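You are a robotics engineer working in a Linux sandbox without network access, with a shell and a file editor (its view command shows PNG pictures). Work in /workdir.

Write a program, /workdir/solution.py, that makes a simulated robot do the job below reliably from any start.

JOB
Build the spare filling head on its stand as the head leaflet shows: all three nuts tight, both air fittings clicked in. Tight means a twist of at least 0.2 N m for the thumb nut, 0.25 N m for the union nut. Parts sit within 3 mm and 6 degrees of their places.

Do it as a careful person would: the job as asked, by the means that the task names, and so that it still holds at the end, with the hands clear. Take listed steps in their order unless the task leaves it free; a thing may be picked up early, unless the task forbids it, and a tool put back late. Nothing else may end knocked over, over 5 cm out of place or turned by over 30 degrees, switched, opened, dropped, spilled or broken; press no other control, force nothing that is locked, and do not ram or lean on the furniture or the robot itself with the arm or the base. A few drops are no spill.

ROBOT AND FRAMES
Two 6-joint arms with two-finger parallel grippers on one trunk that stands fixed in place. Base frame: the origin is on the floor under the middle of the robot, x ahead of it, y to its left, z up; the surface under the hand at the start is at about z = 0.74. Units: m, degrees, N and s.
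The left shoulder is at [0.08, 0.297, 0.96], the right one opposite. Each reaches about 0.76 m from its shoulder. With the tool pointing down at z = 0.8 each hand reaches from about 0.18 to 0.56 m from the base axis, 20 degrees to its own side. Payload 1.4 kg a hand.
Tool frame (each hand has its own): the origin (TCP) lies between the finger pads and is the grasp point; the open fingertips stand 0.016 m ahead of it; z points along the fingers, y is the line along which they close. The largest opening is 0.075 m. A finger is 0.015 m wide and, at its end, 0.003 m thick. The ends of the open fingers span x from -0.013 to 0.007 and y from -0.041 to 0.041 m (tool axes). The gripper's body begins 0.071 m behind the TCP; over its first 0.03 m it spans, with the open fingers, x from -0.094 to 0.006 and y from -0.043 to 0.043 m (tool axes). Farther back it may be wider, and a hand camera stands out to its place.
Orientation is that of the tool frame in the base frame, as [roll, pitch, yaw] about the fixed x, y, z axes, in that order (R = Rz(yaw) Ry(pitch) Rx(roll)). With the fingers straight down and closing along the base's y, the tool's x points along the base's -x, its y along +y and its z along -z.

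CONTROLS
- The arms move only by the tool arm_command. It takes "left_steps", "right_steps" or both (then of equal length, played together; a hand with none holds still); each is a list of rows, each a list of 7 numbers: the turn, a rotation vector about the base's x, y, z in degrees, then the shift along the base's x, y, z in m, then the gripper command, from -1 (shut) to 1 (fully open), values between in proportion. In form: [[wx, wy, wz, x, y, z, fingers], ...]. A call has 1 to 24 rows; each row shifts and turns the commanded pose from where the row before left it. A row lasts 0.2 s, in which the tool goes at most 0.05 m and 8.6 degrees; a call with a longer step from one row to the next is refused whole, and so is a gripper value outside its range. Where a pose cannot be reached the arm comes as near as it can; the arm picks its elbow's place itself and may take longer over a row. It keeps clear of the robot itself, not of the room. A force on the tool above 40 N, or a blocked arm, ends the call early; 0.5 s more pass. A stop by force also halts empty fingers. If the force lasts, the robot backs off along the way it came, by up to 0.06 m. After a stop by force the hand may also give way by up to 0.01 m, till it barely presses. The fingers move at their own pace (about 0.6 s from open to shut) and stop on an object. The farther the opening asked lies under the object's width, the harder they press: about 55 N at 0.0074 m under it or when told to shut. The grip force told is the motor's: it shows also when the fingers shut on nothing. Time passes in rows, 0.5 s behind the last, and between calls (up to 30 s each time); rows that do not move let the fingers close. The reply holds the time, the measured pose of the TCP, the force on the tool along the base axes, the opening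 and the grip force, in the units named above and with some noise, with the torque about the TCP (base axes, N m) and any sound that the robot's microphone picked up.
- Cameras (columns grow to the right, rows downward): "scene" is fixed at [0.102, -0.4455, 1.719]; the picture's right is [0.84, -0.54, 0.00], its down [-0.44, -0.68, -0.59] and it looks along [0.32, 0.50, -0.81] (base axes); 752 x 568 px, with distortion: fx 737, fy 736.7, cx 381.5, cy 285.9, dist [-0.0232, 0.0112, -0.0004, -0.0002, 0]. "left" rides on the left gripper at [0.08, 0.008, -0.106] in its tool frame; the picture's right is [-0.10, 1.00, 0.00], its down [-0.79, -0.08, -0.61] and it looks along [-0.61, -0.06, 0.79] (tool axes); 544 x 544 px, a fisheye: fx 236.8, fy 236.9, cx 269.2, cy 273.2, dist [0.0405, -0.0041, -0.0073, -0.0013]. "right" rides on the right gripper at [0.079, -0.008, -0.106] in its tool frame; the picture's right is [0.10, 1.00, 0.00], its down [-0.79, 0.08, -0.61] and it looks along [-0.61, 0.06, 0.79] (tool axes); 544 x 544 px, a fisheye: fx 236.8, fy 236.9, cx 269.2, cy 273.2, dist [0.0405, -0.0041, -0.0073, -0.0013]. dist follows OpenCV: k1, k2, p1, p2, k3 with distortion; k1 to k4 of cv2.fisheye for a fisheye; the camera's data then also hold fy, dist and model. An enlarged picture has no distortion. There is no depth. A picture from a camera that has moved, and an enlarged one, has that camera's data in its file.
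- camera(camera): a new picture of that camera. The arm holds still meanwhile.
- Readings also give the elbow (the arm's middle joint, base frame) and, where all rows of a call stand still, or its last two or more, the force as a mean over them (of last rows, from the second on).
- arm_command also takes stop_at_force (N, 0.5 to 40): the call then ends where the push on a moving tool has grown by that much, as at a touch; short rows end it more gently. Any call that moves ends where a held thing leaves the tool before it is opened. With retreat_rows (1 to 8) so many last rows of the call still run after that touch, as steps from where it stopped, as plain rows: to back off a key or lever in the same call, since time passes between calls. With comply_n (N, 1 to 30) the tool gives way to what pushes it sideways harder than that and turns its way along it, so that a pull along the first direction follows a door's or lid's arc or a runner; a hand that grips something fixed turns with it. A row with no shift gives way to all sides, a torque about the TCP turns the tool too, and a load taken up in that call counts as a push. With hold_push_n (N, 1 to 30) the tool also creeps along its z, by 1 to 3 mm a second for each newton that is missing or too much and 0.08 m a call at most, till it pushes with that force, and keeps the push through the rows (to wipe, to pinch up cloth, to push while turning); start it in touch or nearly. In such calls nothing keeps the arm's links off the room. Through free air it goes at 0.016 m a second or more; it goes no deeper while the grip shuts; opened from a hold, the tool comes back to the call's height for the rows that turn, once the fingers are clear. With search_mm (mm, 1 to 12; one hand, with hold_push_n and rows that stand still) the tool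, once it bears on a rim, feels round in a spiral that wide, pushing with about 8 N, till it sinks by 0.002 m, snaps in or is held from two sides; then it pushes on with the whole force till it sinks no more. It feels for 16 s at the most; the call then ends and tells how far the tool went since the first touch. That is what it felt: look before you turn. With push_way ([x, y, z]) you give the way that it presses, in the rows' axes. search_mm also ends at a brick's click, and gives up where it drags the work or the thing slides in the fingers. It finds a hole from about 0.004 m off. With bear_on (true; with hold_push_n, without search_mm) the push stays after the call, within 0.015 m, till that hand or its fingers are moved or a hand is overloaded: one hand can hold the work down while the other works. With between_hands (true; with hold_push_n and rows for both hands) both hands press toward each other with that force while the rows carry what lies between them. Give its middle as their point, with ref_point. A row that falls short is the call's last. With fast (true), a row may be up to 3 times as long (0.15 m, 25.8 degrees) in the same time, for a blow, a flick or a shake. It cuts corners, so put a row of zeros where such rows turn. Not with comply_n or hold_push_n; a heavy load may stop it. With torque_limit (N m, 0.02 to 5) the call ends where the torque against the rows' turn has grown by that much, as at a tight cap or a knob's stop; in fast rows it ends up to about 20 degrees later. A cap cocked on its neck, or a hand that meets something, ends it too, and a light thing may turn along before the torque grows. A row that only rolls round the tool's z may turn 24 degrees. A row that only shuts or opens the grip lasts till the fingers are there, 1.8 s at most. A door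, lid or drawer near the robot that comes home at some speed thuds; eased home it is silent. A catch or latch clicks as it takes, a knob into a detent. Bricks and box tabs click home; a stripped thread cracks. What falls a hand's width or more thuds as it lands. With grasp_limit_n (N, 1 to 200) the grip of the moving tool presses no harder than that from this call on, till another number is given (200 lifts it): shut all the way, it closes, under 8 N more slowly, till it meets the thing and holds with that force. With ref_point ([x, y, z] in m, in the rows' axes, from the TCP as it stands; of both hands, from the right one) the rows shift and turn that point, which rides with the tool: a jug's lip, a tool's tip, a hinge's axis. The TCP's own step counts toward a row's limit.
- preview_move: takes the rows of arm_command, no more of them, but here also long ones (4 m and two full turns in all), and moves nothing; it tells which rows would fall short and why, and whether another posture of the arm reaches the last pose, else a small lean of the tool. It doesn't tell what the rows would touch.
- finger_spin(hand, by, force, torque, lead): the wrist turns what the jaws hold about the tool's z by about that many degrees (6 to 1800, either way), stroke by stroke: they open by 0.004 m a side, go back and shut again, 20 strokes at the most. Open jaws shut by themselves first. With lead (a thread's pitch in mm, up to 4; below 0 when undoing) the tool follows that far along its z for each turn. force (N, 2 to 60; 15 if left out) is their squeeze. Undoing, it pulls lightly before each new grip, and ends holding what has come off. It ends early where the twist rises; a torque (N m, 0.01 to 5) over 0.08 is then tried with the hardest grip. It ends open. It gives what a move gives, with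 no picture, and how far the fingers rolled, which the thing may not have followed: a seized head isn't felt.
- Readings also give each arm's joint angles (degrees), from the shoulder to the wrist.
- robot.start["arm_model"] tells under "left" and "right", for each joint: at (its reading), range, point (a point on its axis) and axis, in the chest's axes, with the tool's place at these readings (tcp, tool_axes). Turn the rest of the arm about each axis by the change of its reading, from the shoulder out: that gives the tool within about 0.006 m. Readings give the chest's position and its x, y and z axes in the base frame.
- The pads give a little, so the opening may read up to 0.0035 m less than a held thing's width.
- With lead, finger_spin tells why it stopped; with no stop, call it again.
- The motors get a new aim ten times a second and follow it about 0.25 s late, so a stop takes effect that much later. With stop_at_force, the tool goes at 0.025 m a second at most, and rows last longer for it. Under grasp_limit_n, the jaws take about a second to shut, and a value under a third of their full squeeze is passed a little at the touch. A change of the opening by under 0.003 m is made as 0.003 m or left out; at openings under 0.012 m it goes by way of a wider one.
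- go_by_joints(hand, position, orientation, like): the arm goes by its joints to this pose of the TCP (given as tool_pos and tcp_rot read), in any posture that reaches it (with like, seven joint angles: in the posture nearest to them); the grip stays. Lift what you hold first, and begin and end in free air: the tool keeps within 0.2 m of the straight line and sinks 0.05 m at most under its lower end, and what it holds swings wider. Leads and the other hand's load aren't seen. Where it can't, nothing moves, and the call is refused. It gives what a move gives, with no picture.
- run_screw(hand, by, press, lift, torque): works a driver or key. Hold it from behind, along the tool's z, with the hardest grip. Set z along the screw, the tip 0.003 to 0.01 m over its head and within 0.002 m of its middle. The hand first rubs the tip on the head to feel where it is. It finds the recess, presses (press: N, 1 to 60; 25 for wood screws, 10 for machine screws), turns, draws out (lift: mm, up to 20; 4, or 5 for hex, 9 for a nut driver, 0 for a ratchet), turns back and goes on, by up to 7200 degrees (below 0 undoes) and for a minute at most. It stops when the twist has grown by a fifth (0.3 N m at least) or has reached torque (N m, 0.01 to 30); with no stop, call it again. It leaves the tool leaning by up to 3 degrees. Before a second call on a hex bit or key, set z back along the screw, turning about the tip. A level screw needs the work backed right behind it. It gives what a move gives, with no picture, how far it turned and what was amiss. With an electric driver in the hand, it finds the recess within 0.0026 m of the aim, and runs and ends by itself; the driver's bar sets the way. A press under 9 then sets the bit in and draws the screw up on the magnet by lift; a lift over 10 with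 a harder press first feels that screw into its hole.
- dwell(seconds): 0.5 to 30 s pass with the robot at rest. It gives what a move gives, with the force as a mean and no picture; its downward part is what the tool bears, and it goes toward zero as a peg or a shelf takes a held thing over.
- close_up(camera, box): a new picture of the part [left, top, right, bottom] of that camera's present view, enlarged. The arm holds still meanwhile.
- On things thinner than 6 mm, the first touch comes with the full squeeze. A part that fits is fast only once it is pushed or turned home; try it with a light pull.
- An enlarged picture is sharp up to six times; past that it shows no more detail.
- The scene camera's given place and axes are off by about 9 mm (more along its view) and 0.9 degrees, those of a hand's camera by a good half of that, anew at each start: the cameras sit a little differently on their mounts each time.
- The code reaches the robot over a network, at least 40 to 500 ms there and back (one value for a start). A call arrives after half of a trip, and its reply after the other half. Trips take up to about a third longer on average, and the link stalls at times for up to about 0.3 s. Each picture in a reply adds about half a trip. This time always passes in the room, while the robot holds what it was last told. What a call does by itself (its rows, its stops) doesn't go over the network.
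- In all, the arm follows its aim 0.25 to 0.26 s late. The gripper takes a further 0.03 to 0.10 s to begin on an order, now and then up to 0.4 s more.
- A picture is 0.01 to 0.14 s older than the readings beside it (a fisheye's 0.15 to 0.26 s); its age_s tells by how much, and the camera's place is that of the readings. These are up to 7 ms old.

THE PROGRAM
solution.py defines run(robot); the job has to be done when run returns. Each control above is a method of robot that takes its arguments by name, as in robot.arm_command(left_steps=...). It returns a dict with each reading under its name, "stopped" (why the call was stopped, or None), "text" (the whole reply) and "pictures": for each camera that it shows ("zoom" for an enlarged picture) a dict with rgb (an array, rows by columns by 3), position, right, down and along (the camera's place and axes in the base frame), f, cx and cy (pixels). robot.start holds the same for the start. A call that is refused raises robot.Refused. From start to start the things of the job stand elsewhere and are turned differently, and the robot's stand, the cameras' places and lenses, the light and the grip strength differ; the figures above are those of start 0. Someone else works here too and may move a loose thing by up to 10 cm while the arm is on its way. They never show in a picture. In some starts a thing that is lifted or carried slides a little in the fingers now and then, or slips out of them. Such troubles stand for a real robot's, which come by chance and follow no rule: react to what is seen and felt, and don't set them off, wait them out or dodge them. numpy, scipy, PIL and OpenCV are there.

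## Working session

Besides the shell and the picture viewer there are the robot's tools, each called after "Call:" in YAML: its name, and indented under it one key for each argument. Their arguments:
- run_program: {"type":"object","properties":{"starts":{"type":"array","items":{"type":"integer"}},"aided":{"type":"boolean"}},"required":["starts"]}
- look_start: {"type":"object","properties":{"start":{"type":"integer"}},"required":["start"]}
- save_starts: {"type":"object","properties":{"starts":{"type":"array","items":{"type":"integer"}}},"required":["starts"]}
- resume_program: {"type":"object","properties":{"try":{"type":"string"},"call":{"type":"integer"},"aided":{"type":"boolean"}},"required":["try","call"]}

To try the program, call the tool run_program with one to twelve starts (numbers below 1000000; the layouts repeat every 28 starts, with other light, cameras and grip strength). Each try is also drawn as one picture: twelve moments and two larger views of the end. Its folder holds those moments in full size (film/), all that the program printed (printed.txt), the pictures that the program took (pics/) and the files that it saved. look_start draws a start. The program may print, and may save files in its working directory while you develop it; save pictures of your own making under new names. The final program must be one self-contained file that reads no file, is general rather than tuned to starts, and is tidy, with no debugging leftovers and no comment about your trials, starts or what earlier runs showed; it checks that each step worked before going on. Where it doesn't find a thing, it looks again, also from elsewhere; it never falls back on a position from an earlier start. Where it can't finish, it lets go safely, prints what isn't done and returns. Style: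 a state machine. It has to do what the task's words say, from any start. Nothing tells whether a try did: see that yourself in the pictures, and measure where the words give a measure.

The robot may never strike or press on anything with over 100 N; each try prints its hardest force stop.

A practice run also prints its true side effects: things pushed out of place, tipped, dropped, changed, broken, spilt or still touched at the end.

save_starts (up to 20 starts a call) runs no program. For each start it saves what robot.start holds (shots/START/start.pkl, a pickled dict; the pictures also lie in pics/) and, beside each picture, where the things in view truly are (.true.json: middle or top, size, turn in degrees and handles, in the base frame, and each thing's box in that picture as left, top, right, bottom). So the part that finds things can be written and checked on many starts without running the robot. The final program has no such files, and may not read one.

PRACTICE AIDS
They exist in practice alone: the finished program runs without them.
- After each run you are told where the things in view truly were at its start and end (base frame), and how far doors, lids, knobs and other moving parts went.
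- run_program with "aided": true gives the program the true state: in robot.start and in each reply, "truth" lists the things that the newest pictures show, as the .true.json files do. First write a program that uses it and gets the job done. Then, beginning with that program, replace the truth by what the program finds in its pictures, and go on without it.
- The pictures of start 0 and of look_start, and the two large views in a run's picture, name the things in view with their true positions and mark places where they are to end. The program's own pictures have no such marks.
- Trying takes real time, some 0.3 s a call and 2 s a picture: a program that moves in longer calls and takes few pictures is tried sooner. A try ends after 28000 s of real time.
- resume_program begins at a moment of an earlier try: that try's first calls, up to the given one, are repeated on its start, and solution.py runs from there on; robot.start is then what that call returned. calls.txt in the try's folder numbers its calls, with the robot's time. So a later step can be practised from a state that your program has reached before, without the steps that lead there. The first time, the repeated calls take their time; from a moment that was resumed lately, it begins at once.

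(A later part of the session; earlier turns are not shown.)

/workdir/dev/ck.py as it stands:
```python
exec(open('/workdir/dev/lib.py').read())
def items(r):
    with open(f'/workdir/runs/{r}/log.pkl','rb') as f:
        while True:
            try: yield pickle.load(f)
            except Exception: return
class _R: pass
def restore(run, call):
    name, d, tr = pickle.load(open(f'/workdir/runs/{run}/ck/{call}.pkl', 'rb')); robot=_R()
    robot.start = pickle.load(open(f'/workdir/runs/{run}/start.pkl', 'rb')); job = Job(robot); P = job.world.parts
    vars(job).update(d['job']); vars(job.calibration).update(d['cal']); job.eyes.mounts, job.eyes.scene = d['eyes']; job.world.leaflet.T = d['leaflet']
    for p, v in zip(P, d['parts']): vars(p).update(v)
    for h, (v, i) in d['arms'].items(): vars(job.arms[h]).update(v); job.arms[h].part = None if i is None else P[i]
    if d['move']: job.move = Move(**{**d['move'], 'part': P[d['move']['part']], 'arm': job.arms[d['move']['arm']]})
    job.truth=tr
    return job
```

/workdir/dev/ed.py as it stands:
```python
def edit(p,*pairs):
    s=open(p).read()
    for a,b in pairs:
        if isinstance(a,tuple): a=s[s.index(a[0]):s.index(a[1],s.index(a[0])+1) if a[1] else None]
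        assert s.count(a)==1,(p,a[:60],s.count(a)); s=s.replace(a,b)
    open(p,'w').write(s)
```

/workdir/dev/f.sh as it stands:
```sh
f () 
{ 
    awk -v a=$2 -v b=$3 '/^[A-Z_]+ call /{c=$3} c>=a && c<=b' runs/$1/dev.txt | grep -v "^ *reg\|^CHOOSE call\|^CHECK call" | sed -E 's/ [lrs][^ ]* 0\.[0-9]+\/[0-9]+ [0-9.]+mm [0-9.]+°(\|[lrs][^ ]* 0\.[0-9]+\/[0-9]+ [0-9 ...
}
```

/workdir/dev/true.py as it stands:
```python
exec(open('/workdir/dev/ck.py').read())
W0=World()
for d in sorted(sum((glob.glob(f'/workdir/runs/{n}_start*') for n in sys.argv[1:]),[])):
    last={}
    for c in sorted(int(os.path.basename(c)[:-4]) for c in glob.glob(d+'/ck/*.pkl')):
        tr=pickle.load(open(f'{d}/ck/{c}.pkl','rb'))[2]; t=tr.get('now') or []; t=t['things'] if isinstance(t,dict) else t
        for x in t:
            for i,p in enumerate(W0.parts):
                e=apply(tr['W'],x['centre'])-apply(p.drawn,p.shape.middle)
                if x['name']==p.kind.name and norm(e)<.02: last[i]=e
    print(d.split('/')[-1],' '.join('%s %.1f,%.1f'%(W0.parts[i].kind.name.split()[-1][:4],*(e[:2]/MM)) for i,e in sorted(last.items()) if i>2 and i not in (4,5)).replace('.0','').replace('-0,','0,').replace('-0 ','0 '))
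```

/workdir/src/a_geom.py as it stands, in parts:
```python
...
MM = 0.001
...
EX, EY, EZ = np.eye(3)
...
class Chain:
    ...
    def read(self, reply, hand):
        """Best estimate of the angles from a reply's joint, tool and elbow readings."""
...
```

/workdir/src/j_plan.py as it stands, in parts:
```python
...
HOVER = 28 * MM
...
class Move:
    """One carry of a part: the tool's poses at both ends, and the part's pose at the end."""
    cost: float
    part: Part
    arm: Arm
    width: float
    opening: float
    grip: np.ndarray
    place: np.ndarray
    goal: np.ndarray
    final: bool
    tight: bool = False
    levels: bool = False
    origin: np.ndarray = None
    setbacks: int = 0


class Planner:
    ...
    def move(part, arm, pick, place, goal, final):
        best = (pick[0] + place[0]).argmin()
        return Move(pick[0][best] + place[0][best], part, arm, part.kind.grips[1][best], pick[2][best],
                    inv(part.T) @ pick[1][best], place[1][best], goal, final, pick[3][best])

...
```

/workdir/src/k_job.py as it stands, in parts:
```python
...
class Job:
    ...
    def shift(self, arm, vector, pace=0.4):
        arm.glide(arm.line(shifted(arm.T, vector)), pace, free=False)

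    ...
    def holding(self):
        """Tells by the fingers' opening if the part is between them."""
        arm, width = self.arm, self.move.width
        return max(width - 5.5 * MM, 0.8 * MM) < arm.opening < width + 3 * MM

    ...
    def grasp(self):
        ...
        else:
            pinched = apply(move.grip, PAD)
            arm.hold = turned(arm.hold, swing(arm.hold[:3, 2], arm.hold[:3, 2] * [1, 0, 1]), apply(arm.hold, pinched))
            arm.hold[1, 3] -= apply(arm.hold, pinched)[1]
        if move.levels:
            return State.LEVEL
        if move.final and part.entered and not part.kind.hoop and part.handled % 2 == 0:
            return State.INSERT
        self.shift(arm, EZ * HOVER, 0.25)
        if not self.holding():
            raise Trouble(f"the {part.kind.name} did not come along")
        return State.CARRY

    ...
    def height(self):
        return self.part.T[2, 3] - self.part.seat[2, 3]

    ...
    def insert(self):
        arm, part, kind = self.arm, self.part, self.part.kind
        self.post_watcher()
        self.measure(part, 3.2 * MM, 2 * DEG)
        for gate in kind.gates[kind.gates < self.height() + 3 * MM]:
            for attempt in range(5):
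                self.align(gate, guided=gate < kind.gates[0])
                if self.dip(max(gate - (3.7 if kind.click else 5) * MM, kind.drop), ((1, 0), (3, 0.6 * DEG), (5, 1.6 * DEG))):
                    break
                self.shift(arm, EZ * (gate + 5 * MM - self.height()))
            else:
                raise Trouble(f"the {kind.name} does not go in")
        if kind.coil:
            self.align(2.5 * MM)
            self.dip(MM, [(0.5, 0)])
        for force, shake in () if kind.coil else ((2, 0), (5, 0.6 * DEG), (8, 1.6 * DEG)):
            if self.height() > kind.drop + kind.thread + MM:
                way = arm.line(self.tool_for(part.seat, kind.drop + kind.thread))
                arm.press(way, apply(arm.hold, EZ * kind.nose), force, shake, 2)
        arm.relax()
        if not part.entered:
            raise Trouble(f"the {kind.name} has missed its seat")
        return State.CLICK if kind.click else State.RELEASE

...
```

```bash
cd /workdir && . dev/f.sh; f 038_start36 100 262 200 | cut -c1-200 | head -70; python dev/true.py 038
```

```text
GRASP call 103 t 150.8 cpu 42
   settle left True [ 2.02  0.68 -0.78] -> [ 0.13 -0.3   0.79] [-0.21  0.53 -0.07] 1.0s
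  eye_on #2 True sup 0.74 1.10/175 [-0.25 -1.24  0.88] [-0.24  0.14 -0.  ] true-est [-1.9  1.  -0.6] tilt 0 yaw 70 foot 0
   settle left True [-0.11 -1.52  1.67] -> [ 0.43  0.38 -1.03] [0.11 0.27 0.07] 6.3s
   fingers [ 0 11] 20.8 9.3
CARRY call 115 t 166.6 cpu 42
INSERT call 116 t 171.5 cpu 42
  measure #3 sup 0.66 0.81/143 moved [ 0.44  2.48 -3.01] [-1.28  0.23  0.22] off [ 2.8  -5.   32.79] [-3.87  0.08 -0.  ] true-est [ 1.2 -3.4  3.2] tilt 3 yaw 146 foot 113
   press [2] [0.] F [-1.8, -1.7, 9.5] off [ 0.61 -3.27 12.47] [-0.5  -0.05  0.  ] true-est [ 4.4 -5.8 13.5] tilt 72 yaw 126 foot 95
   press [5] [0.6] F [-4.0, 0.1, 4.3] off [ -1.9  -13.67 -12.96] [-2.91  0.05 -0.  ] true-est [ 3.9 -4.6 15. ] tilt 88 yaw 119 foot 72
INSERT: the buffer has missed its seat
RECOVER call 121 t 180.3 cpu 42
CARRY call 121 t 180.3 cpu 42
INSERT call 122 t 183.0 cpu 43
  measure #4 sup 0.41 0.62/184 moved [ 0.52 -0.39  8.06] [ 5.7   4.28 -0.29] off [ 0.67 -1.26 55.65] [5.47 3.79 0.  ] true-est [ 2.9 -6.2  5.4] tilt 90 yaw 119 foot 130
   settle left True [ 0.22  0.15 -3.51] -> [ 0.13 -0.18 -0.66] [-0.02 -0.25 -0.02] 1.0s
  measure #5 sup 0.47 0.66/136 moved [-0.7  -1.26  1.04] [ 1.76  1.4  -0.  ] off [-0.8   0.09 42.6 ] [1.78 1.65 0.  ] true-est [ 1.6 -3.9  4.4] tilt 83 yaw 122 foot 116
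   settle left True [ 0.97  1.04 -1.73] -> [-0.27 -0.38 -1.58] [-0.13  0.26  0.09] 4.7s
  measure #6 sup 0.34 0.49/118 moved [ 0.25 -2.19  3.57] [3.19 1.04 0.05] off [ 0.58 -0.35 46.02] [3.32 0.78 0.  ] true-est [ 1.3 -2.3  2. ] tilt 81 yaw 123 foot 116
   settle left True [-0.44  1.44 -5.14] -> [-0.18 -0.27 -0.95] [-0.25  0.26  0.03] 6.1s
  measure #7 sup 0.39 0.51/122 moved [ 1.    0.24 -0.3 ] [1.75 2.62 0.01] off [ 1.05  1.79 41.54] [2.   2.36 0.  ] true-est [ 0.7 -2.6  2.5] tilt 78 yaw 124 foot 112
   settle left True [-0.91 -0.65 -0.67] -> [-0.01 -0.18 -1.71] [-0.33  0.1  -0.08] 5.4s
  measure #8 sup 0.47 0.66/125 moved [-0.13  0.07 -0.49] [2.54 2.58 0.01] off [-0.25  1.66 42.09] [2.86 2.48 0.  ] true-est [ 1.  -2.4  2.9] tilt 75 yaw 126 foot 113
   press [1] [0.] F [-6.7, 0.6, 4.2] off [-0.    0.91 36.25] [ 2.29  2.52 -0.  ] true-est [ 0.7 -2.7  5.8] tilt 75 yaw 126 foot 110
   press [3] [0.6] F [-5.6, 0.7, 5.2] off [-0.51  1.58 36.55] [1.81 2.57 0.  ] true-est [ 1.2 -2.4  5.5] tilt 74 yaw 126 foot 110
   press [5] [1.6] F [3.5, -0.4, 11.5] off [ 1.1   1.51 35.43] [2.22 2.34 0.  ] true-est [-0.3 -3.3  6.6] tilt 75 yaw 126 foot 110
   settle left True [-0.05 -1.17 -4.09] -> [-0.12 -0.31 -0.86] [-0.06  0.11  0.15] 3.0s
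  measure #9 sup 0.49 0.60/178 moved [ 0.32 -0.39 -0.22] [3.8  0.73 0.06] off [ 0.47  1.43 41.53] [ 3.86  0.62 -0.  ] true-est [ 0.5 -3.   3.5] tilt 71 yaw 127 foot 113
   press [1] [0.] F [-7.8, -0.1, 2.6] off [ 0.35  0.58 36.14] [3.23 0.67 0.  ] true-est [ 0.6 -2.2  5.9] tilt 71 yaw 127 foot 110
   press [3] [0.6] F [-5.2, 0.4, 5.3] off [ 1.25  0.71 35.96] [ 3.12  0.68 -0.  ] true-est [-0.3 -2.4  6. ] tilt 71 yaw 127 foot 110
   press [5] [1.6] F [0.5, -0.1, 9.3] off [-0.82  1.05 35.14] [ 2.93 -0.18 -0.  ] true-est [ 1.8 -2.7  6.9] tilt 70 yaw 128 foot 110
   settle left True [-0.43 -1.3  -3.55] -> [0.   0.01 0.96] [-0.09  0.18 -0.12] 7.3s
  measure #10 sup 0.48 0.64/177 moved [-0.34 -1.49  0.11] [ 0.81 -0.59  0.01] off [-0.19 -0.29 40.02] [ 0.91 -0.78  0.  ] true-est [ 1.3 -2.6  3. ] tilt 68 yaw 129 foot 111
   settle left True [0.28 1.46 0.84] -> [-0.23  0.14  0.57] [ 0.23 -0.2   0.05] 10.4s
  measure #11 sup 0.43 0.56/190 moved [-1.16  0.3   0.08] [ 0.46 -0.44  0.12] off [-0.79  1.39 40.37] [ 0.23 -0.25  0.  ] true-est [ 0.8 -2.4  2.6] tilt 67 yaw 129 foot 111
   settle left False [ 0.89 -0.23  0.49] -> [-0.04 -2.43 -0.38] [-0.61  1.34 -0.29] 10.6s
  measure #12 sup 0.46 0.61/196 moved [ 0.4  -0.42 -0.29] [ 1.46 -2.75  0.26] off [ 0.83  3.32 40.97] [ 2.08 -4.09 -0.  ] true-est [ 0.6 -2.1  3. ] tilt 67 yaw 129 foot 112
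   settle left True [-0.74 -2.17 -0.1 ] -> [ 0.31 -0.11 -0.01] [-0.34 -0.16  0.1 ] 7.2s
  measure #13 sup 0.49 0.63/195 moved [-0.45 -0.43 -0.16] [ 1.14 -1.6   0.12] off [-0.51  0.95 40.72] [ 1.48 -1.44  0.  ] true-est [ 0.7 -2.8  2.3] tilt 68 yaw 129 foot 112
   press [1] [0.] F [-7.8, 1.1, 3.4] off [-0.37  0.39 36.43] [ 0.99 -1.39 -0.  ] true-est [ 0.5 -2.3  5.6] tilt 68 yaw 129 foot 111
   press [3] [0.6] F [-0.7, -0.7, 7.7] off [-1.36  1.47 35.98] [ 0.97 -1.42  0.  ] true-est [ 1.5 -3.4  6. ] tilt 67 yaw 129 foot 111
   press [5] [1.6] F [1.7, 0.3, 10.2] off [ 0.53  1.26 35.26] [ 0.99 -1.55  0.  ] true-est [-0.4 -3.2  6.7] tilt 67 yaw 128 foot 111
   settle left False [-1.56 -5.82 -2.76] -> [-0.08 -0.29  1.01] [ 0.21  0.05 -0.22] 9.8s
  measure #14 sup 0.43 0.60/222 moved [ 0.61 -1.34  0.12] [ 0.31 -0.35  0.02] off [ 0.83  0.03 40.  ] [ 0.1 -0.4  0. ] true-est [ 1.2 -2.   2. ] tilt 67 yaw 129 foot 111
   settle left False [-0.7   1.13  0.87] -> [-0.11 -3.53  0.38] [-0.76  0.4  -0.2 ] 11.7s
  measure #15 sup 0.42 0.61/225 moved [ 0.8  -1.08 -0.87] [-0.06  0.25 -0.04] off [ 1.01  3.59 39.62] [ 0.7  -0.15  0.  ] true-est [ 1.  -2.5  2.4] tilt 68 yaw 128 foot 111
   settle left False [-0.89 -2.45  1.25] -> [ -1.56 -10.14   5.14] [-1.96  0.15  0.06] 3.1s
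  measure #16 sup 0.48 0.69/210 moved [-0.42  0.55 -0.06] [ 0.39 -0.04  0.03] off [ 1.27 11.88 35.67] [ 2.35 -0.19  0.  ] true-est [ 0.8 -1.6  3.3] tilt 69 yaw 128 foot 108
   settle left False [ -1.04 -13.53   2.74] -> [ -1.21 -10.03   4.63] [-2.2   0.27 -0.02] 5.9s
  measure #17 sup 0.48 0.64/189 moved [-0.19  0.06 -0.55] [0.   0.26 0.01] off [ 1.11 11.25 35.68] [ 2.2  -0.02  0.  ] true-est [ 0.9 -2.   3.3] tilt 69 yaw 128 foot 108
   settle left False [ -2.15 -17.47  -3.78] -> [ -2.3  -12.87   6.32] [-2.49  0.28  0.05] 6.3s
  measure #18 sup 0.48 0.63/190 moved [-0.6  -0.69 -0.4 ] [0.03 0.13 0.01] off [ 1.8  13.33 34.14] [ 2.52 -0.15  0.  ] true-est [ 1.2 -2.1  2.9] tilt 69 yaw 128 foot 106
   settle left False [ -2.54 -17.13  -0.1 ] -> [-3.21 -9.81  6.79] [-2.24  0.22  0.14] 2.0s
  measure #19 sup 0.51 0.71/182 moved [-1.72  1.06  0.8 ] [ 1.71 -2.51  0.14] off [ 1.87 12.21 34.89] [ 3.96 -2.72  0.  ] true-est [ 1.4 -2.8  3.1] tilt 69 yaw 127 foot 107
   press [1] [0.] F [8.0, 0.8, 8.5] off [ 1.65 14.42 32.74] [ 4.22 -2.72 -0.  ] true-est [ 1.6 -5.   5.3] tilt 69 yaw 127 foot 107
   press [2] [0.] F [1.7, 2.1, 15.3] off [ 2.74 13.91 27.01] [ 4.56 -0.97  0.  ] true-est [ 0.4 -3.4 11. ] tilt 69 yaw 126 foot 108
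   press [5] [0.6] F [0.1, 1.2, 7.5] off [ 0.89 12.72 -3.03] [ 2.76 -0.34 -0.  ] true-est [ 0.1  2.6 14. ] tilt 11 yaw 128 foot 86
INSERT: the buffer has missed its seat
RECOVER call 251 t 343.8 cpu 53
CARRY call 251 t 343.8 cpu 53
SET_DOWN call 253 t 350.5 cpu 53
  eye_on #20 True sup 0.70 1.05/187 [6.41 1.07 7.26] [10.77  0.4  -2.02] true-est [-9.3 -5.  -2. ] tilt 10 yaw 51 foot 16
   press [1.5] [] F [-3.0, 4.2, 8.3] off [ 299.35 -143.32  -69.25] [ 2.44 -3.31  0.  ] true-est [-9.  -3.4  4.3] tilt 3 yaw 50 foot 12
RELEASE call 255 t 353.9 cpu 53
   fingers [0.03] 32.5 0.0
REACH call 258 t 358.2 cpu 54 buffer left final cost 0.5 tilt 20
REACH: the buffer has been moved
RECOVER call 261 t 362.3 cpu 55
038_start29 plat 1,0 body 1,0 line 0,0 stem 0,0 gask 1,0 spri -1,-2 cyli 0,-1 nut 1,0 eye 1,1 grip 1,0 fitt 1,0 fitt 0,-1
038_start31 plat 0,0 body 0,0 line 0,-1 stem 0,0 gask 0,-1 spri -1,-1 cyli 0,-1 nut 0,0 eye 0,1 grip 0,0 fitt 0,0 fitt 0,-1
038_start33 plat 0,0 body 0,0 line 0,-1 stem 0,0 gask 0,0 spri 0,-1 cyli 0,0 nut 0,0 eye 0,0 grip 0,1 fitt 0,1 fitt 0,0
038_start36 plat 0,0 body 0,0 line 0,0 stem -1,1 gask 2,-1
038_start40 plat 1,0 body 1,-1 line 2,0 stem 2,0 gask 2,-1
038_start44 plat 0,0 body 0,0 line 0,-1 stem 0,-1 gask 1,-1 spri 1,0 cyli 1,-1 nut 0,0 eye 0,1 grip 0,1 fitt 0,1 fitt 1,-1
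038_start46 plat 0,0 body 0,0 line 0,0 stem 0,0 gask 1,0 spri 0,-1 cyli 0,-1 nut 0,0 eye 1,0 grip 0,0 fitt 0,0 fitt 0,-1
038_start47 plat 0,0 body 0,0 line 0,0 stem 0,0 gask 0,0 spri -1,-1 cyli 0,0 nut 0,0 eye 1,1 grip 0,1 fitt 0,1 fitt 0,-0
```

```bash
cd /workdir && python - <<'E'
exec(open('/workdir/dev/ed.py').read())
edit('src/j_plan.py',('''    levels: bool = False
''','''    levels: bool = False
    lifted: bool = False
'''))
edit('src/k_job.py',
('''        for gate in kind.gates[kind.gates < self.height() + 3 * MM]:
''','''        for gate in kind.gates[self.move.lifted | (kind.gates < self.height() + 3 * MM)]:
'''),
('''        self.shift(arm, EZ * HOVER, 0.25)
        if not self.holding():
''','''        move.lifted = True
        self.shift(arm, EZ * HOVER, 0.25)
        if not self.holding():
'''))
E
python dev/lint.py 1 | head -5; cat dev/lint.py; awk '{n=length($0); if(n>120)a++; if(n>125)b++; if(n>130)c++} END{print a,b,c}' src/*.py; sed -n 110,200p src/a_geom.py; cat src/e_calib.py src/h_sight.py
```

```text
import ast,sys,builtins,glob,symtable,re
src=''.join(open(f).read() for f in sorted(glob.glob('/workdir/src/*.py'))); tree=ast.parse(src); G={}; exec(compile(src,'s','exec'),G)
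def walk(t):
    for s in t.get_symbols():
        if t.get_name()!='top' and s.is_global() and s.is_referenced() and s.get_name() not in G and not hasattr(builtins,s.get_name()): print('undefined',s.get_name(),'in',t.get_name())
    for c in t.get_children(): walk(c)
walk(symtable.symtable(src,'s','exec'))
known={}
for c in [n for n in tree.body if isinstance(n,ast.ClassDef)]:
    known[c.name]=set(dir(G[c.name]))|set(getattr(G[c.name],'__annotations__',{}))|{n.attr for n in ast.walk(c) if isinstance(n,ast.Attribute) and isinstance(n.ctx,ast.Store) and getattr(n.value,'id','')=='self'}
    for b in c.bases: known[c.name]|=known.get(getattr(b,'id',''),set())
T=dict(arm='Arm',mate='Arm',part='Part',kind='Kind',move='Move',eyes='Eyes',planner='Planner',world='World',finder='Finder',calibration='Calibration',chain='Chain',chart='Chart',match='Match')
for c in [n for n in tree.body if isinstance(n,ast.ClassDef)]:
    for n in ast.walk(c):
        if isinstance(n,ast.Attribute):
            o=getattr(n.value,'id',None) or getattr(n.value,'attr',None); k=c.name if o=='self' else T.get(o)
            if k and n.attr not in known[k]: print('no attribute',o,n.attr,'in',c.name)
if len(sys.argv)>1:
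    for n in ast.walk(tree):
        names=[n.name] if isinstance(n,(ast.FunctionDef,ast.ClassDef)) else [n.id] if isinstance(n,ast.Name) and isinstance(n.ctx,ast.Store) else [n.attr] if isinstance(n,ast.Attribute) and isinstance(n.ctx,ast.Store) else []
        for x in names:
            if len(re.findall(r'\b'+x+r'\b',src,re.I))<2: print('unused',x)
38 18 7
    return math.atan2(v[1], v[0])


# --------------------------------------------------------------------------
# Arm kinematics
# --------------------------------------------------------------------------

class Chain:
    """Closed-form kinematics of one arm.

    The angles are swivel, shoulder, elbow, wrist pitch, wrist yaw and roll,
    in radians; all are zero with the upper arm upright and the tool ahead.
    """
    SHOULDER, UPPER, FORE = 0.020, 0.264, (0.245, 0.060)
    WRIST, HAND, OFF_AXIS = 0.074, 0.1663, 0.044
    STRAIGHT = -math.atan2(*FORE)
    TOOL = pose((HAND, 0, -OFF_AXIS), [[0, 0, 1], [0, 1, 0], [-1, 0, 0]])
    MOTORS = [0, 1, 3, 4, 5, 6]
    MIDDLE = np.array([0, 0, 90, 0, 90, 0])

    def __init__(self, start, hand):
        model = start["arm_model"][hand]
        side = -1 if hand == "left" else 1
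        self.sign = np.array([side, 1, 1, 1, -side, side])
        self.foot = np.array([*model["point"][0][:2], round(start["chest position"][2], 2)])
        ends = self.angles(np.array(model["range"]).T)
        self.low, self.high = ends.min(0), ends.max(0)

    def angles(self, reading):
        return (np.asarray(reading)[..., self.MOTORS] - self.MIDDLE) * self.sign * DEG

    def frames(self, q):
        """Poses of the upper arm, the forearm, the wrist and the tool, for one posture or a stack."""
        upper = hinge(2, q[..., 0], self.foot) @ hinge(1, q[..., 1], EX * self.SHOULDER)
        fore = upper @ hinge(1, q[..., 2], EZ * self.UPPER)
        wrist = fore @ hinge(1, q[..., 3], (self.FORE[0], 0, self.FORE[1]))
        return upper, fore, wrist, wrist @ hinge(2, q[..., 4], EX * self.WRIST) @ hinge(0, q[..., 5]) @ self.TOOL

    def tool(self, q):
        return self.frames(q)[-1]

    def links(self, q):
        """Tool pose, a point on each joint's axis, and the axes."""
        upper, fore, wrist, T = self.frames(q)
        middle = apply(wrist, EX * self.WRIST)
        points = np.array([self.foot, upper[:3, 3], fore[:3, 3], wrist[:3, 3], middle, middle])
        return T, points, np.array([EZ, upper[:3, 1], upper[:3, 1], upper[:3, 1], wrist[:3, 2], T[:3, 2]])

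    def jacobian(self, q):
        T, points, axes = self.links(q)
        return np.vstack([np.cross(axes, T[:3, 3] - points).T, axes.T])

    def room(self, q):
        """The angle left to the joints' ends and to a straight elbow."""
        return np.minimum(np.minimum(q - self.low, self.high - q).min(-1), q[..., 2] - self.STRAIGHT - 17 * DEG)

    def solve(self, T):
        """Angles for one pose or a stack of poses; out of reach the elbow is all but straight."""
        T = np.asarray(T)
        x, y, z, p = (T[..., :3, i] for i in range(4))
        w = p - z * self.HAND - x * self.OFF_AXIS - self.foot
        swivel = np.arctan2(w[..., 1], w[..., 0])
        c, s = np.cos(swivel), np.sin(swivel)
        yaw = np.arcsin(np.clip(c * z[..., 1] - s * z[..., 0], -1, 1))
        slope = np.arctan2(-z[..., 2], c * z[..., 0] + s * z[..., 1])
        up = np.stack([c * np.sin(slope), s * np.sin(slope), np.cos(slope)], -1)
        roll = np.arctan2((y * up).sum(-1), -(x * up).sum(-1))
        out = np.hypot(w[..., 0], w[..., 1]) - self.SHOULDER - self.WRIST * np.cos(slope)
        rise = w[..., 2] + self.WRIST * np.sin(slope)
        fore = math.hypot(*self.FORE)
        cosine = (out ** 2 + rise ** 2 - self.UPPER ** 2 - fore ** 2) / (2 * self.UPPER * fore)
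        bend = np.arccos(np.clip(cosine, -1, math.cos(16 * DEG)))
        shoulder = np.arctan2(out, rise) - np.arctan2(fore * np.sin(bend), self.UPPER + fore * np.cos(bend))
        elbow = self.STRAIGHT + bend
        return np.stack([swivel, shoulder, elbow, slope - shoulder - elbow, yaw, roll], -1)

    def read(self, reply, hand):
        """Best estimate of the angles from a reply's joint, tool and elbow readings."""
        q = self.angles(reply[hand + "_joint angles"])
        R = Rotation.from_euler("xyz", reply[hand + "_tcp_rot"], degrees=True).as_matrix()
        T, points, axes = self.links(q)
        elbow = np.cross(axes, points[2] - points).T * [1, 1, 0, 0, 0, 0]
        A = np.vstack([self.jacobian(q), elbow, np.eye(6)])
        b = np.concatenate([*gap(T, pose(reply[hand + "_tool_pos"], R)),
                            reply[hand + "_elbow"] - points[2], np.zeros(6)])
        weight = 1 / np.repeat([0.1 * MM, 0.05 * DEG, 0.3 * MM, 0.04 * DEG], [3, 3, 3, 6])
        return q + np.linalg.lstsq(A * weight[:, None], b * weight, rcond=None)[0]


# --------------------------------------------------------------------------
# Where the arms truly are, learnt from every picture of the bench
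# --------------------------------------------------------------------------

def carry(offset):
    """Turns a twist about a point into the same twist about that point plus offset."""
    A = np.eye(6)
    A[:3, 3:] = np.cross(np.eye(3), offset).T
    return A


def root(covariance):
    """Twists, one a row, that span this covariance."""
    values, vectors = np.linalg.eigh(covariance)
    return (vectors * np.sqrt(np.maximum(values, 0))).T


class Calibration:
    """Estimates the base's place at the bench and, for each arm, the joints' offsets and sag."""
    BASE = [20 * MM, 20 * MM, 1.5 * MM, 1.5 * DEG]
    ARM = [*np.array([1.6, 0.4, 0.5, 3, 3, 3.5, 0, 0.4, 0.4, 0.4, 0.5, 0]) * DEG, *[MM] * 3, *[0.4 * DEG] * 3]
    USUAL = np.array([[0, -0.75, 0.6, 0, 0, 0], [0, 2.2, -0.1, 0.5, 0, 0], [0] * 6]) * DEG
    PRIOR = np.array(BASE + ARM + ARM)
    SCATTER = np.diag([0.6 * MM] * 3 + [0.15 * DEG] * 3) ** 2

    def __init__(self, chains, base):
        self.chains = chains
        self.begin(base)

    def begin(self, base):
        self.first_base, self.sightings, self.covariance = base, [], np.eye(len(self.PRIOR))
        self.adopt(np.zeros(len(self.PRIOR)))

    def adopt(self, state):
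        self.state, values = state, state * self.PRIOR
        self.base = pose(values[:3], rot(EZ * values[3])) @ self.first_base
        arms = dict(zip(HANDS, self.USUAL + values[4:].reshape(2, 3, 6)))
        self.offsets = {hand: arm[0] for hand, arm in arms.items()}
        self.sag = {hand: arm[1] for hand, arm in arms.items()}
        self.flange = {hand: motion(arm[2], np.zeros(3)) for hand, arm in arms.items()}

    @staticmethod
    def levers(q):
        upper, fore, slope = np.moveaxis(np.cumsum(q[..., 1:4], -1), -1, 0)
        elbow = np.cos(fore - 14 * DEG) + 0.4 * np.cos(slope) - 1
        return np.stack([0 * upper, 0.26 * (np.sin(upper) + elbow), elbow, np.cos(slope),
                         np.sin(q[..., 4]) * np.sin(slope), 0 * upper], -1)

    def error(self, hand, q):
        return self.offsets[hand] + self.sag[hand] * self.levers(q)

    def frames(self, hand, q):
        *links, tool = self.chains[hand].frames(q + self.error(hand, q))
        return [self.base @ frame for frame in (*links, tool @ self.flange[hand])]

    def jacobian(self, hand, q):
        J = self.chains[hand].jacobian(q + self.error(hand, q))
        return np.vstack([self.base[:3, :3] @ J[:3], self.base[:3, :3] @ J[3:]])

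    def solve(self, hand, T):
        true = self.chains[hand].solve(inv(self.base) @ T @ inv(self.flange[hand]))
        return true - self.error(hand, true - self.offsets[hand])

    def rates(self, hand, q):
        """The tool's pose, and how it moves with the state."""
        T, J = self.frames(hand, q)[-1], self.jacobian(hand, q)
        arm = np.hstack([J, J * self.levers(q), np.kron(np.eye(2), T[:3, :3])])
        arms = [arm * (side == hand) for side in HANDS]
        return T, np.hstack([carry(T[:3, 3])[:, [0, 1, 2, 5]], *arms]) * self.PRIOR

    def doubt(self, hand, q):
        """Covariance of the tool's pose."""
        A = self.rates(hand, q)[1]
        return A @ self.covariance @ A.T + self.SCATTER

    def learn(self, hand, q, seen, information):
        """Takes in that the tool was seen at this pose, with this information about its twist."""
        covariance = np.linalg.inv(information + np.eye(6)) + self.SCATTER
        self.sightings = self.sightings[:20] + self.sightings[20:][-50:]
        self.sightings.append((hand, q, seen, root(np.linalg.inv(covariance))))
        for turn in range(3 if len(self.sightings) < 20 else 1):
            normal, pull = np.eye(len(self.state)), -self.state
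            for side, angles, tool, whiten in self.sightings:
                T, A = self.rates(side, angles)
                A, miss = whiten @ A, whiten @ np.concatenate(gap(T, tool))
                expected = np.eye(6) + (turn == 0) * A @ self.covariance @ A.T
                trust = 1 / (1 + miss @ np.linalg.solve(expected, miss) / 20)
                normal, pull = normal + trust * A.T @ A, pull + trust * A.T @ miss
            self.covariance = np.linalg.inv(normal)
            self.adopt(self.state + self.covariance @ pull)


# --------------------------------------------------------------------------
# Taking pictures whose viewpoints are known
# --------------------------------------------------------------------------

class Eyes:
    """The three cameras."""
    MOST_ZOOM = 6
    SCENE_SPREAD = np.diag([5 * MM, 5 * MM, 8 * MM] + [0.9 * DEG] * 3)

    def __init__(self, robot, arms, calibration, world):
        self.robot, self.arms, self.calibration, self.world = robot, arms, calibration, world
        self.first = robot.start["pictures"]
        self.mounts = {hand: inv(arm.chain.tool(arm.q)) @ View(self.first[hand]).told for hand, arm in arms.items()}
        self.scene = calibration.base @ View(self.first["scene"]).told

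    def view(self, camera, picture=None, postures=None):
        """A view from this camera with the arms where they are, or in other postures."""
        view = View(picture or self.first[camera])
        frames = {hand: arm.frames((postures or {}).get(hand)) for hand, arm in self.arms.items()}
        view.camera = camera
        view.T = self.scene if camera == "scene" else frames[camera][-1] @ self.mounts[camera]
        for hand, arm in self.arms.items():
            view.screens += arm_bodies(frames[hand], arm.opening, hand != camera)
        return view

    def take(self, camera):
        return self.view(camera, self.robot.camera(camera=camera)["pictures"][camera])

    def enlarge(self, camera, middle, zoom):
        size = self.view(camera).lens.size
        span = np.rint(size / np.clip(zoom, 1.5, self.MOST_ZOOM))
        middle = np.clip(middle, span / 2, size - span / 2)
        while camera in HANDS and norm(abs(middle - size / 2) + span / 2) > 0.6 * size[0]:
            middle += 0.03 * (size / 2 - middle)
        corner = np.clip(np.rint(middle - span / 2), 0, size - span)
        reply = self.robot.close_up(camera=camera, box=[int(edge) for edge in (*corner, *corner + span)])
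        return self.view(camera, reply["pictures"]["zoom"])

    def zoom(self, camera, points):
        """An enlarged picture that just holds these points."""
        whole = self.view(camera)
        pixels = np.clip(whole.pixels(points), 0, whole.lens.size)
        low, high = pixels.min(0), pixels.max(0)
        return self.enlarge(camera, (low + high) / 2, (whole.lens.size / (high - low + 1)).min())

    def visible(self, view, points, bodies=()):
        return view.lens.covers(view.pixels(points)) & in_sight(points, view.eye, [*view.screens, *bodies])

    def tiles(self, camera, points, zoom, most):
        """Enlarged pictures that together show these points."""
        whole = self.view(camera)
        pixels = whole.pixels(points[self.visible(whole, points, [self.world.leaflet])])
        pixels = pixels[whole.lens.covers(pixels, 22 * whole.lens.fisheye)]
        half, enough, views = whole.lens.size / zoom / 2, len(pixels) / 50, []
        while len(pixels) > enough and len(views) < most:
            inside = (abs(pixels[:, None] - pixels) < half - 3).all(-1)
            chosen = inside[inside.sum(1).argmax()]
            views.append(self.enlarge(camera, (pixels[chosen].min(0) + pixels[chosen].max(0)) / 2, zoom))
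            pixels = pixels[~chosen]
        return views

    def register(self, views, but=None):
        """Corrects the pose of views from one place by the fixed things in them; tells if it could."""
        camera = views[0].camera
        arm = self.arms.get(camera)
        if arm is None:
            about, spread = np.zeros(3), self.SCENE_SPREAD / (10 if but else 2)
        else:
            about, spread = arm.T[:3, 3], root(self.calibration.doubt(camera, arm.q)) * (1 if but else 2)
        match = Match(views, self.world.fixed(but), self.world.bodies(), about).fit(spread, 2 if but else 8)
        if match.support < 0.3 or match.count < 60:
            return False
        for view in views:
            view.T = inv(match.M) @ view.T
        if arm is not None and match.support > 0.38:
            self.calibration.learn(camera, arm.q, inv(match.M) @ arm.T, match.information / 2)
        return True

    def find_bench(self):
        """Finds the bench and the leaflet in the scene camera's picture."""
        view = self.take("scene")
        match = Match([view], self.world.bench, spacing=3).search(twists([EX * 0.25, EY * 0.12]), 2)
        view.T, base = inv(match.M) @ view.T, inv(match.M) @ self.calibration.base
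        match = Match([view], self.world.bench, spacing=3).fit(1.5 * self.SCENE_SPREAD, 25)
        if match.support < 0.3:
            raise Trouble("the stand is not in sight")
        self.scene = view.T = inv(match.M) @ view.T
        self.calibration.begin(base)
        tries = [Match([view], [Body(LEAFLET_EDGES, hinge(2, turn * DEG, EY * 0.15))], about=EY * 0.15)
                 .search(twists([EX * 0.16, EY * 0.09]), 2) for turn in range(-20, 21, 2)]
        best = max(tries, key=lambda match: match.score).refine(twists([EX * 0.1, EY * 0.1], [EZ * 3 * DEG]))
        self.world.leaflet.T = best.M @ best.bodies[0].T

    def find_mount(self, hand):
        """Finds how a hand's camera sits, by the fingers in its pictures."""
        arm = self.arms[hand]
        views = [self.take(hand), self.zoom(hand, apply(arm.T, np.array(box((-20, 10), (-28, 28), (-10, 20))) * MM))]
        fingers = [Body(shape, pose(EY * side * arm.opening / 2)) for side, shape in FINGER_EDGES.items()]
        for view in views:
            view.T, view.screens = self.mounts[hand], []
        rough = Match(views[:1], fingers, about=views[0].eye, spacing=2).search(twists(np.eye(3) * 14 * MM), 1.5)
        rough.refine(np.diag([5 * MM] * 3 + [0.5 * DEG] * 3))
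        fine = Match(views, fingers, about=views[0].eye, spacing=3)
        fine.twist = rough.twist
        fine.refine(np.diag([5 * MM] * 3 + [0.5 * DEG] * 3), (4, 3, 2, 1.5))
        if fine.support > 0.5:
            self.mounts[hand] = inv(fine.M) @ self.mounts[hand]
        return fine.support > 0.5
```

```bash
cd /workdir && awk 'length($0)>120{print FILENAME":"FNR":"$0}' src/*.py | sed 's/^src\///'
```

```text
b_shapes.py:105:        points = np.stack([self.radius * np.cos(angles), self.radius * np.sin(angles), np.interp(angles, *self.rows.T)], 1)
c_robot.py:10:    return np.interp(z, heights, [-95, -95, -63, -48, -30, -9.5, -5.5]), np.interp(z, heights, [30, 30, 21, 15.5, 7.6, 3.5, 3])
c_robot.py:51:TRUNK = Shape(Hull(box((-60, 166), (-460, 460), (825, 890)), DARK), *[rod(48, 890, 1000, DARK, (65, y)) for y in (-298, 298)])
c_robot.py:52:LINK_BALLS = [balls(48, (0, 0, 200), (0, 0, 264)), balls(42, (40, 0, 55), (245, 0, 60)), balls(38, (74, 0, 0), (74, 0, 72))]
d_view.py:200:            (near, paints, _), (far, known, _) = cast([Body(body.shape, T)], view.eye, rays), cast(others, view.eye, rays)
f_arm.py:127:        position, orientation, angles = (self.reply[self.hand + key] for key in ("_tool_pos", "_tcp_rot", "_joint angles"))
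f_arm.py:148:            lengths.append(max(*abs(step) / self.STRIDE, norm(twist[:3]) / (38 * MM), norm(twist[3:]) / (7 * DEG), 1e-6))
g_parts.py:71:DISH_PINCHES = [pinch for aside in (0, -1, 1) for turns, at in (((90, 270), (39.1, 13 * aside)), ((0, 180), (26 * aside, 26.1)))
g_parts.py:76:THUMB_NUTS = Kind("thumb nut", THUMB_NUT, 0.55, 100, around(8.5, 26), [14], [0, 54, 90, 180], thread=(7, 1.25), torque=0.2)
g_parts.py:88:    (Kind("nozzle liner", LINER, 1.1, 33, around(92, 41) + around(55, 41, cost=2), [74.5], [0, 58, 70, 82, 90, 180], drop=2, nose=16), VALVE_X, VALVE_BODY),
g_parts.py:89:    (Kind("valve stem", STEM, 1.0, 54.5, around(86, 10) + around(14, 17.4, cost=2), [25], [0, 83], nose=30), VALVE_X, LINER),
g_parts.py:90:    (Kind("valve gasket", GASKET, 0.03, 124, around(1.3, 3.4, (0, 180), (0, 22.7)), [12], [0], drop=10.7, hoop=HOOP), VALVE_X, LINER),
g_parts.py:94:    (Kind("union nut", UNION_NUT, 2.0, 113.6, around(18, 58.5), [33.4], [0, 90, 180], nose=30, thread=(4.5, 1.5), torque=0.25), VALVE_X, CYLINDER),
g_parts.py:96:    (Kind("cap gripper", CAP_GRIPPER, 1.4, 41.7, GRIPPER_PINCHES, [58.3, 36.3], [0, 85, 180], folds=2), WINDOW_X, PLATE),
g_parts.py:138:            return [pose(self.seat[:3, 3] + (EZ * 7 + 1.5 * heading(low)) * MM, rot(np.cross(EZ, heading(low)) * 18 * DEG))
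g_parts.py:148:        return max((Sighting(views, guess, others).fit(spread, 2 if coil else 5) for guess in guesses), key=lambda seen: seen.credit)
i_find.py:20:            fine = np.sqrt(abs(right[..., 0] * down[..., 1] - right[..., 1] * down[..., 0])) * view.lens.covers(pixels, 4)
i_find.py:46:        """For some points: their pixels, their indices in the whole and in the halved chart, and how well they are seen."""
i_find.py:52:        return pixels, rows * self.SIZE[0] + columns, cells, self.weight.take(cells) * (self.cover.take(cells) < z + 3 * MM)
i_find.py:87:        self.paint = np.bincount(self.paints.ravel(), np.where(np.isin(self.paints, (STEEL, DARK)), 1, 3).ravel()).argmax()
i_find.py:220:                    T, score = self.best(kind, np.array(seeds + [T for rest in kind.rests[1:] for T in self.seeds(kind, rest)]))
i_find.py:233:                           and in_sight(points, chart.eye, [p for p in self.world.loose() if p is not part]).mean() > 0.8]
j_plan.py:63:                   * (np.linalg.norm((tools - T)[..., :2, 3], axis=-1) < 60 * MM) for who, T in self.failures if who is arm)
j_plan.py:76:        """For each grip of a part at pose T: the least cost, the tool's pose, the opening and if it is a tight place."""
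j_plan.py:95:            crowding = 2 * (1 - slack / self.ROOMY) ** 2 + [[0.3 * fitted], [0.3 * (not fitted)], [2]] - np.minimum(slack, 0) / MM
j_plan.py:155:        rests = [rest for rest in part.kind.rests if rest[2, 2] > 0.9 or (abs(rest[2, 2]) < 0.13 and part.T[2, 2] < 0.9)]
j_plan.py:168:                    options.append((cramped + onward + (pick[0] + self.holds(arm, part, T, HOVER)[0]).min(), cramped, arm, T))
j_plan.py:262:                cost += effort - np.minimum(self.slack(arm, postures[:, 0], opening, self.world.bodies(part), MM), 0) / MM
j_plan.py:265:                moves.append(Move(cost[best], part, arm, width, opening, grips[best], places[best], part.seat, True, levels=True))
k_job.py:7:State = enum.Enum("State", "ORIENT SURVEY CHOOSE SEEK REACH GRASP CARRY SET_DOWN INSERT LEVEL SCREW CLICK RELEASE CHECK RECOVER FINISH END")
k_job.py:100:            return self.eyes.visible(view, points, bodies).mean() * (0.3 + sideways) / (0.2 + norm(ghost.middle - view.eye))
k_job.py:133:        if self.eyes.visible(self.eyes.view(arm.hand), apply(part.T, part.kind.points), self.world.bodies(part)).mean() < 0.4:
k_job.py:135:        view = self.eyes.zoom(arm.hand, part.middle + unit(part.shape.corners - part.shape.middle) * (part.shape.radius + 20 * MM))
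k_job.py:165:                views = [whole] + self.eyes.tiles(arm.hand, cells[np.linalg.norm(cells - target, axis=1) < 0.26], 3.2, 4)
k_job.py:180:            for out, height, tilt, twist in ((0.33, 0.18, 0, 55), (far, 0.17, 40, 0), (0.33, 0.18, 10, -55), (0.33, 0.22, 55, 0)):
k_job.py:357:                if self.dip(max(gate - (3.7 if kind.click else 5) * MM, kind.drop), ((1, 0), (3, 0.6 * DEG), (5, 1.6 * DEG))):
k_job.py:445:        self.part.T = shifted(self.part.kind.nearest(self.move.goal, self.part.T), gap(self.move.goal, self.part.T)[0] * [1, 1, 0])
k_job.py:457:                    fits.append(part.sight(views, self.world.bodies(), np.diag([1.5 * MM, 1.5 * MM, 2.5 * MM] + [2 * DEG] * 3)))
```

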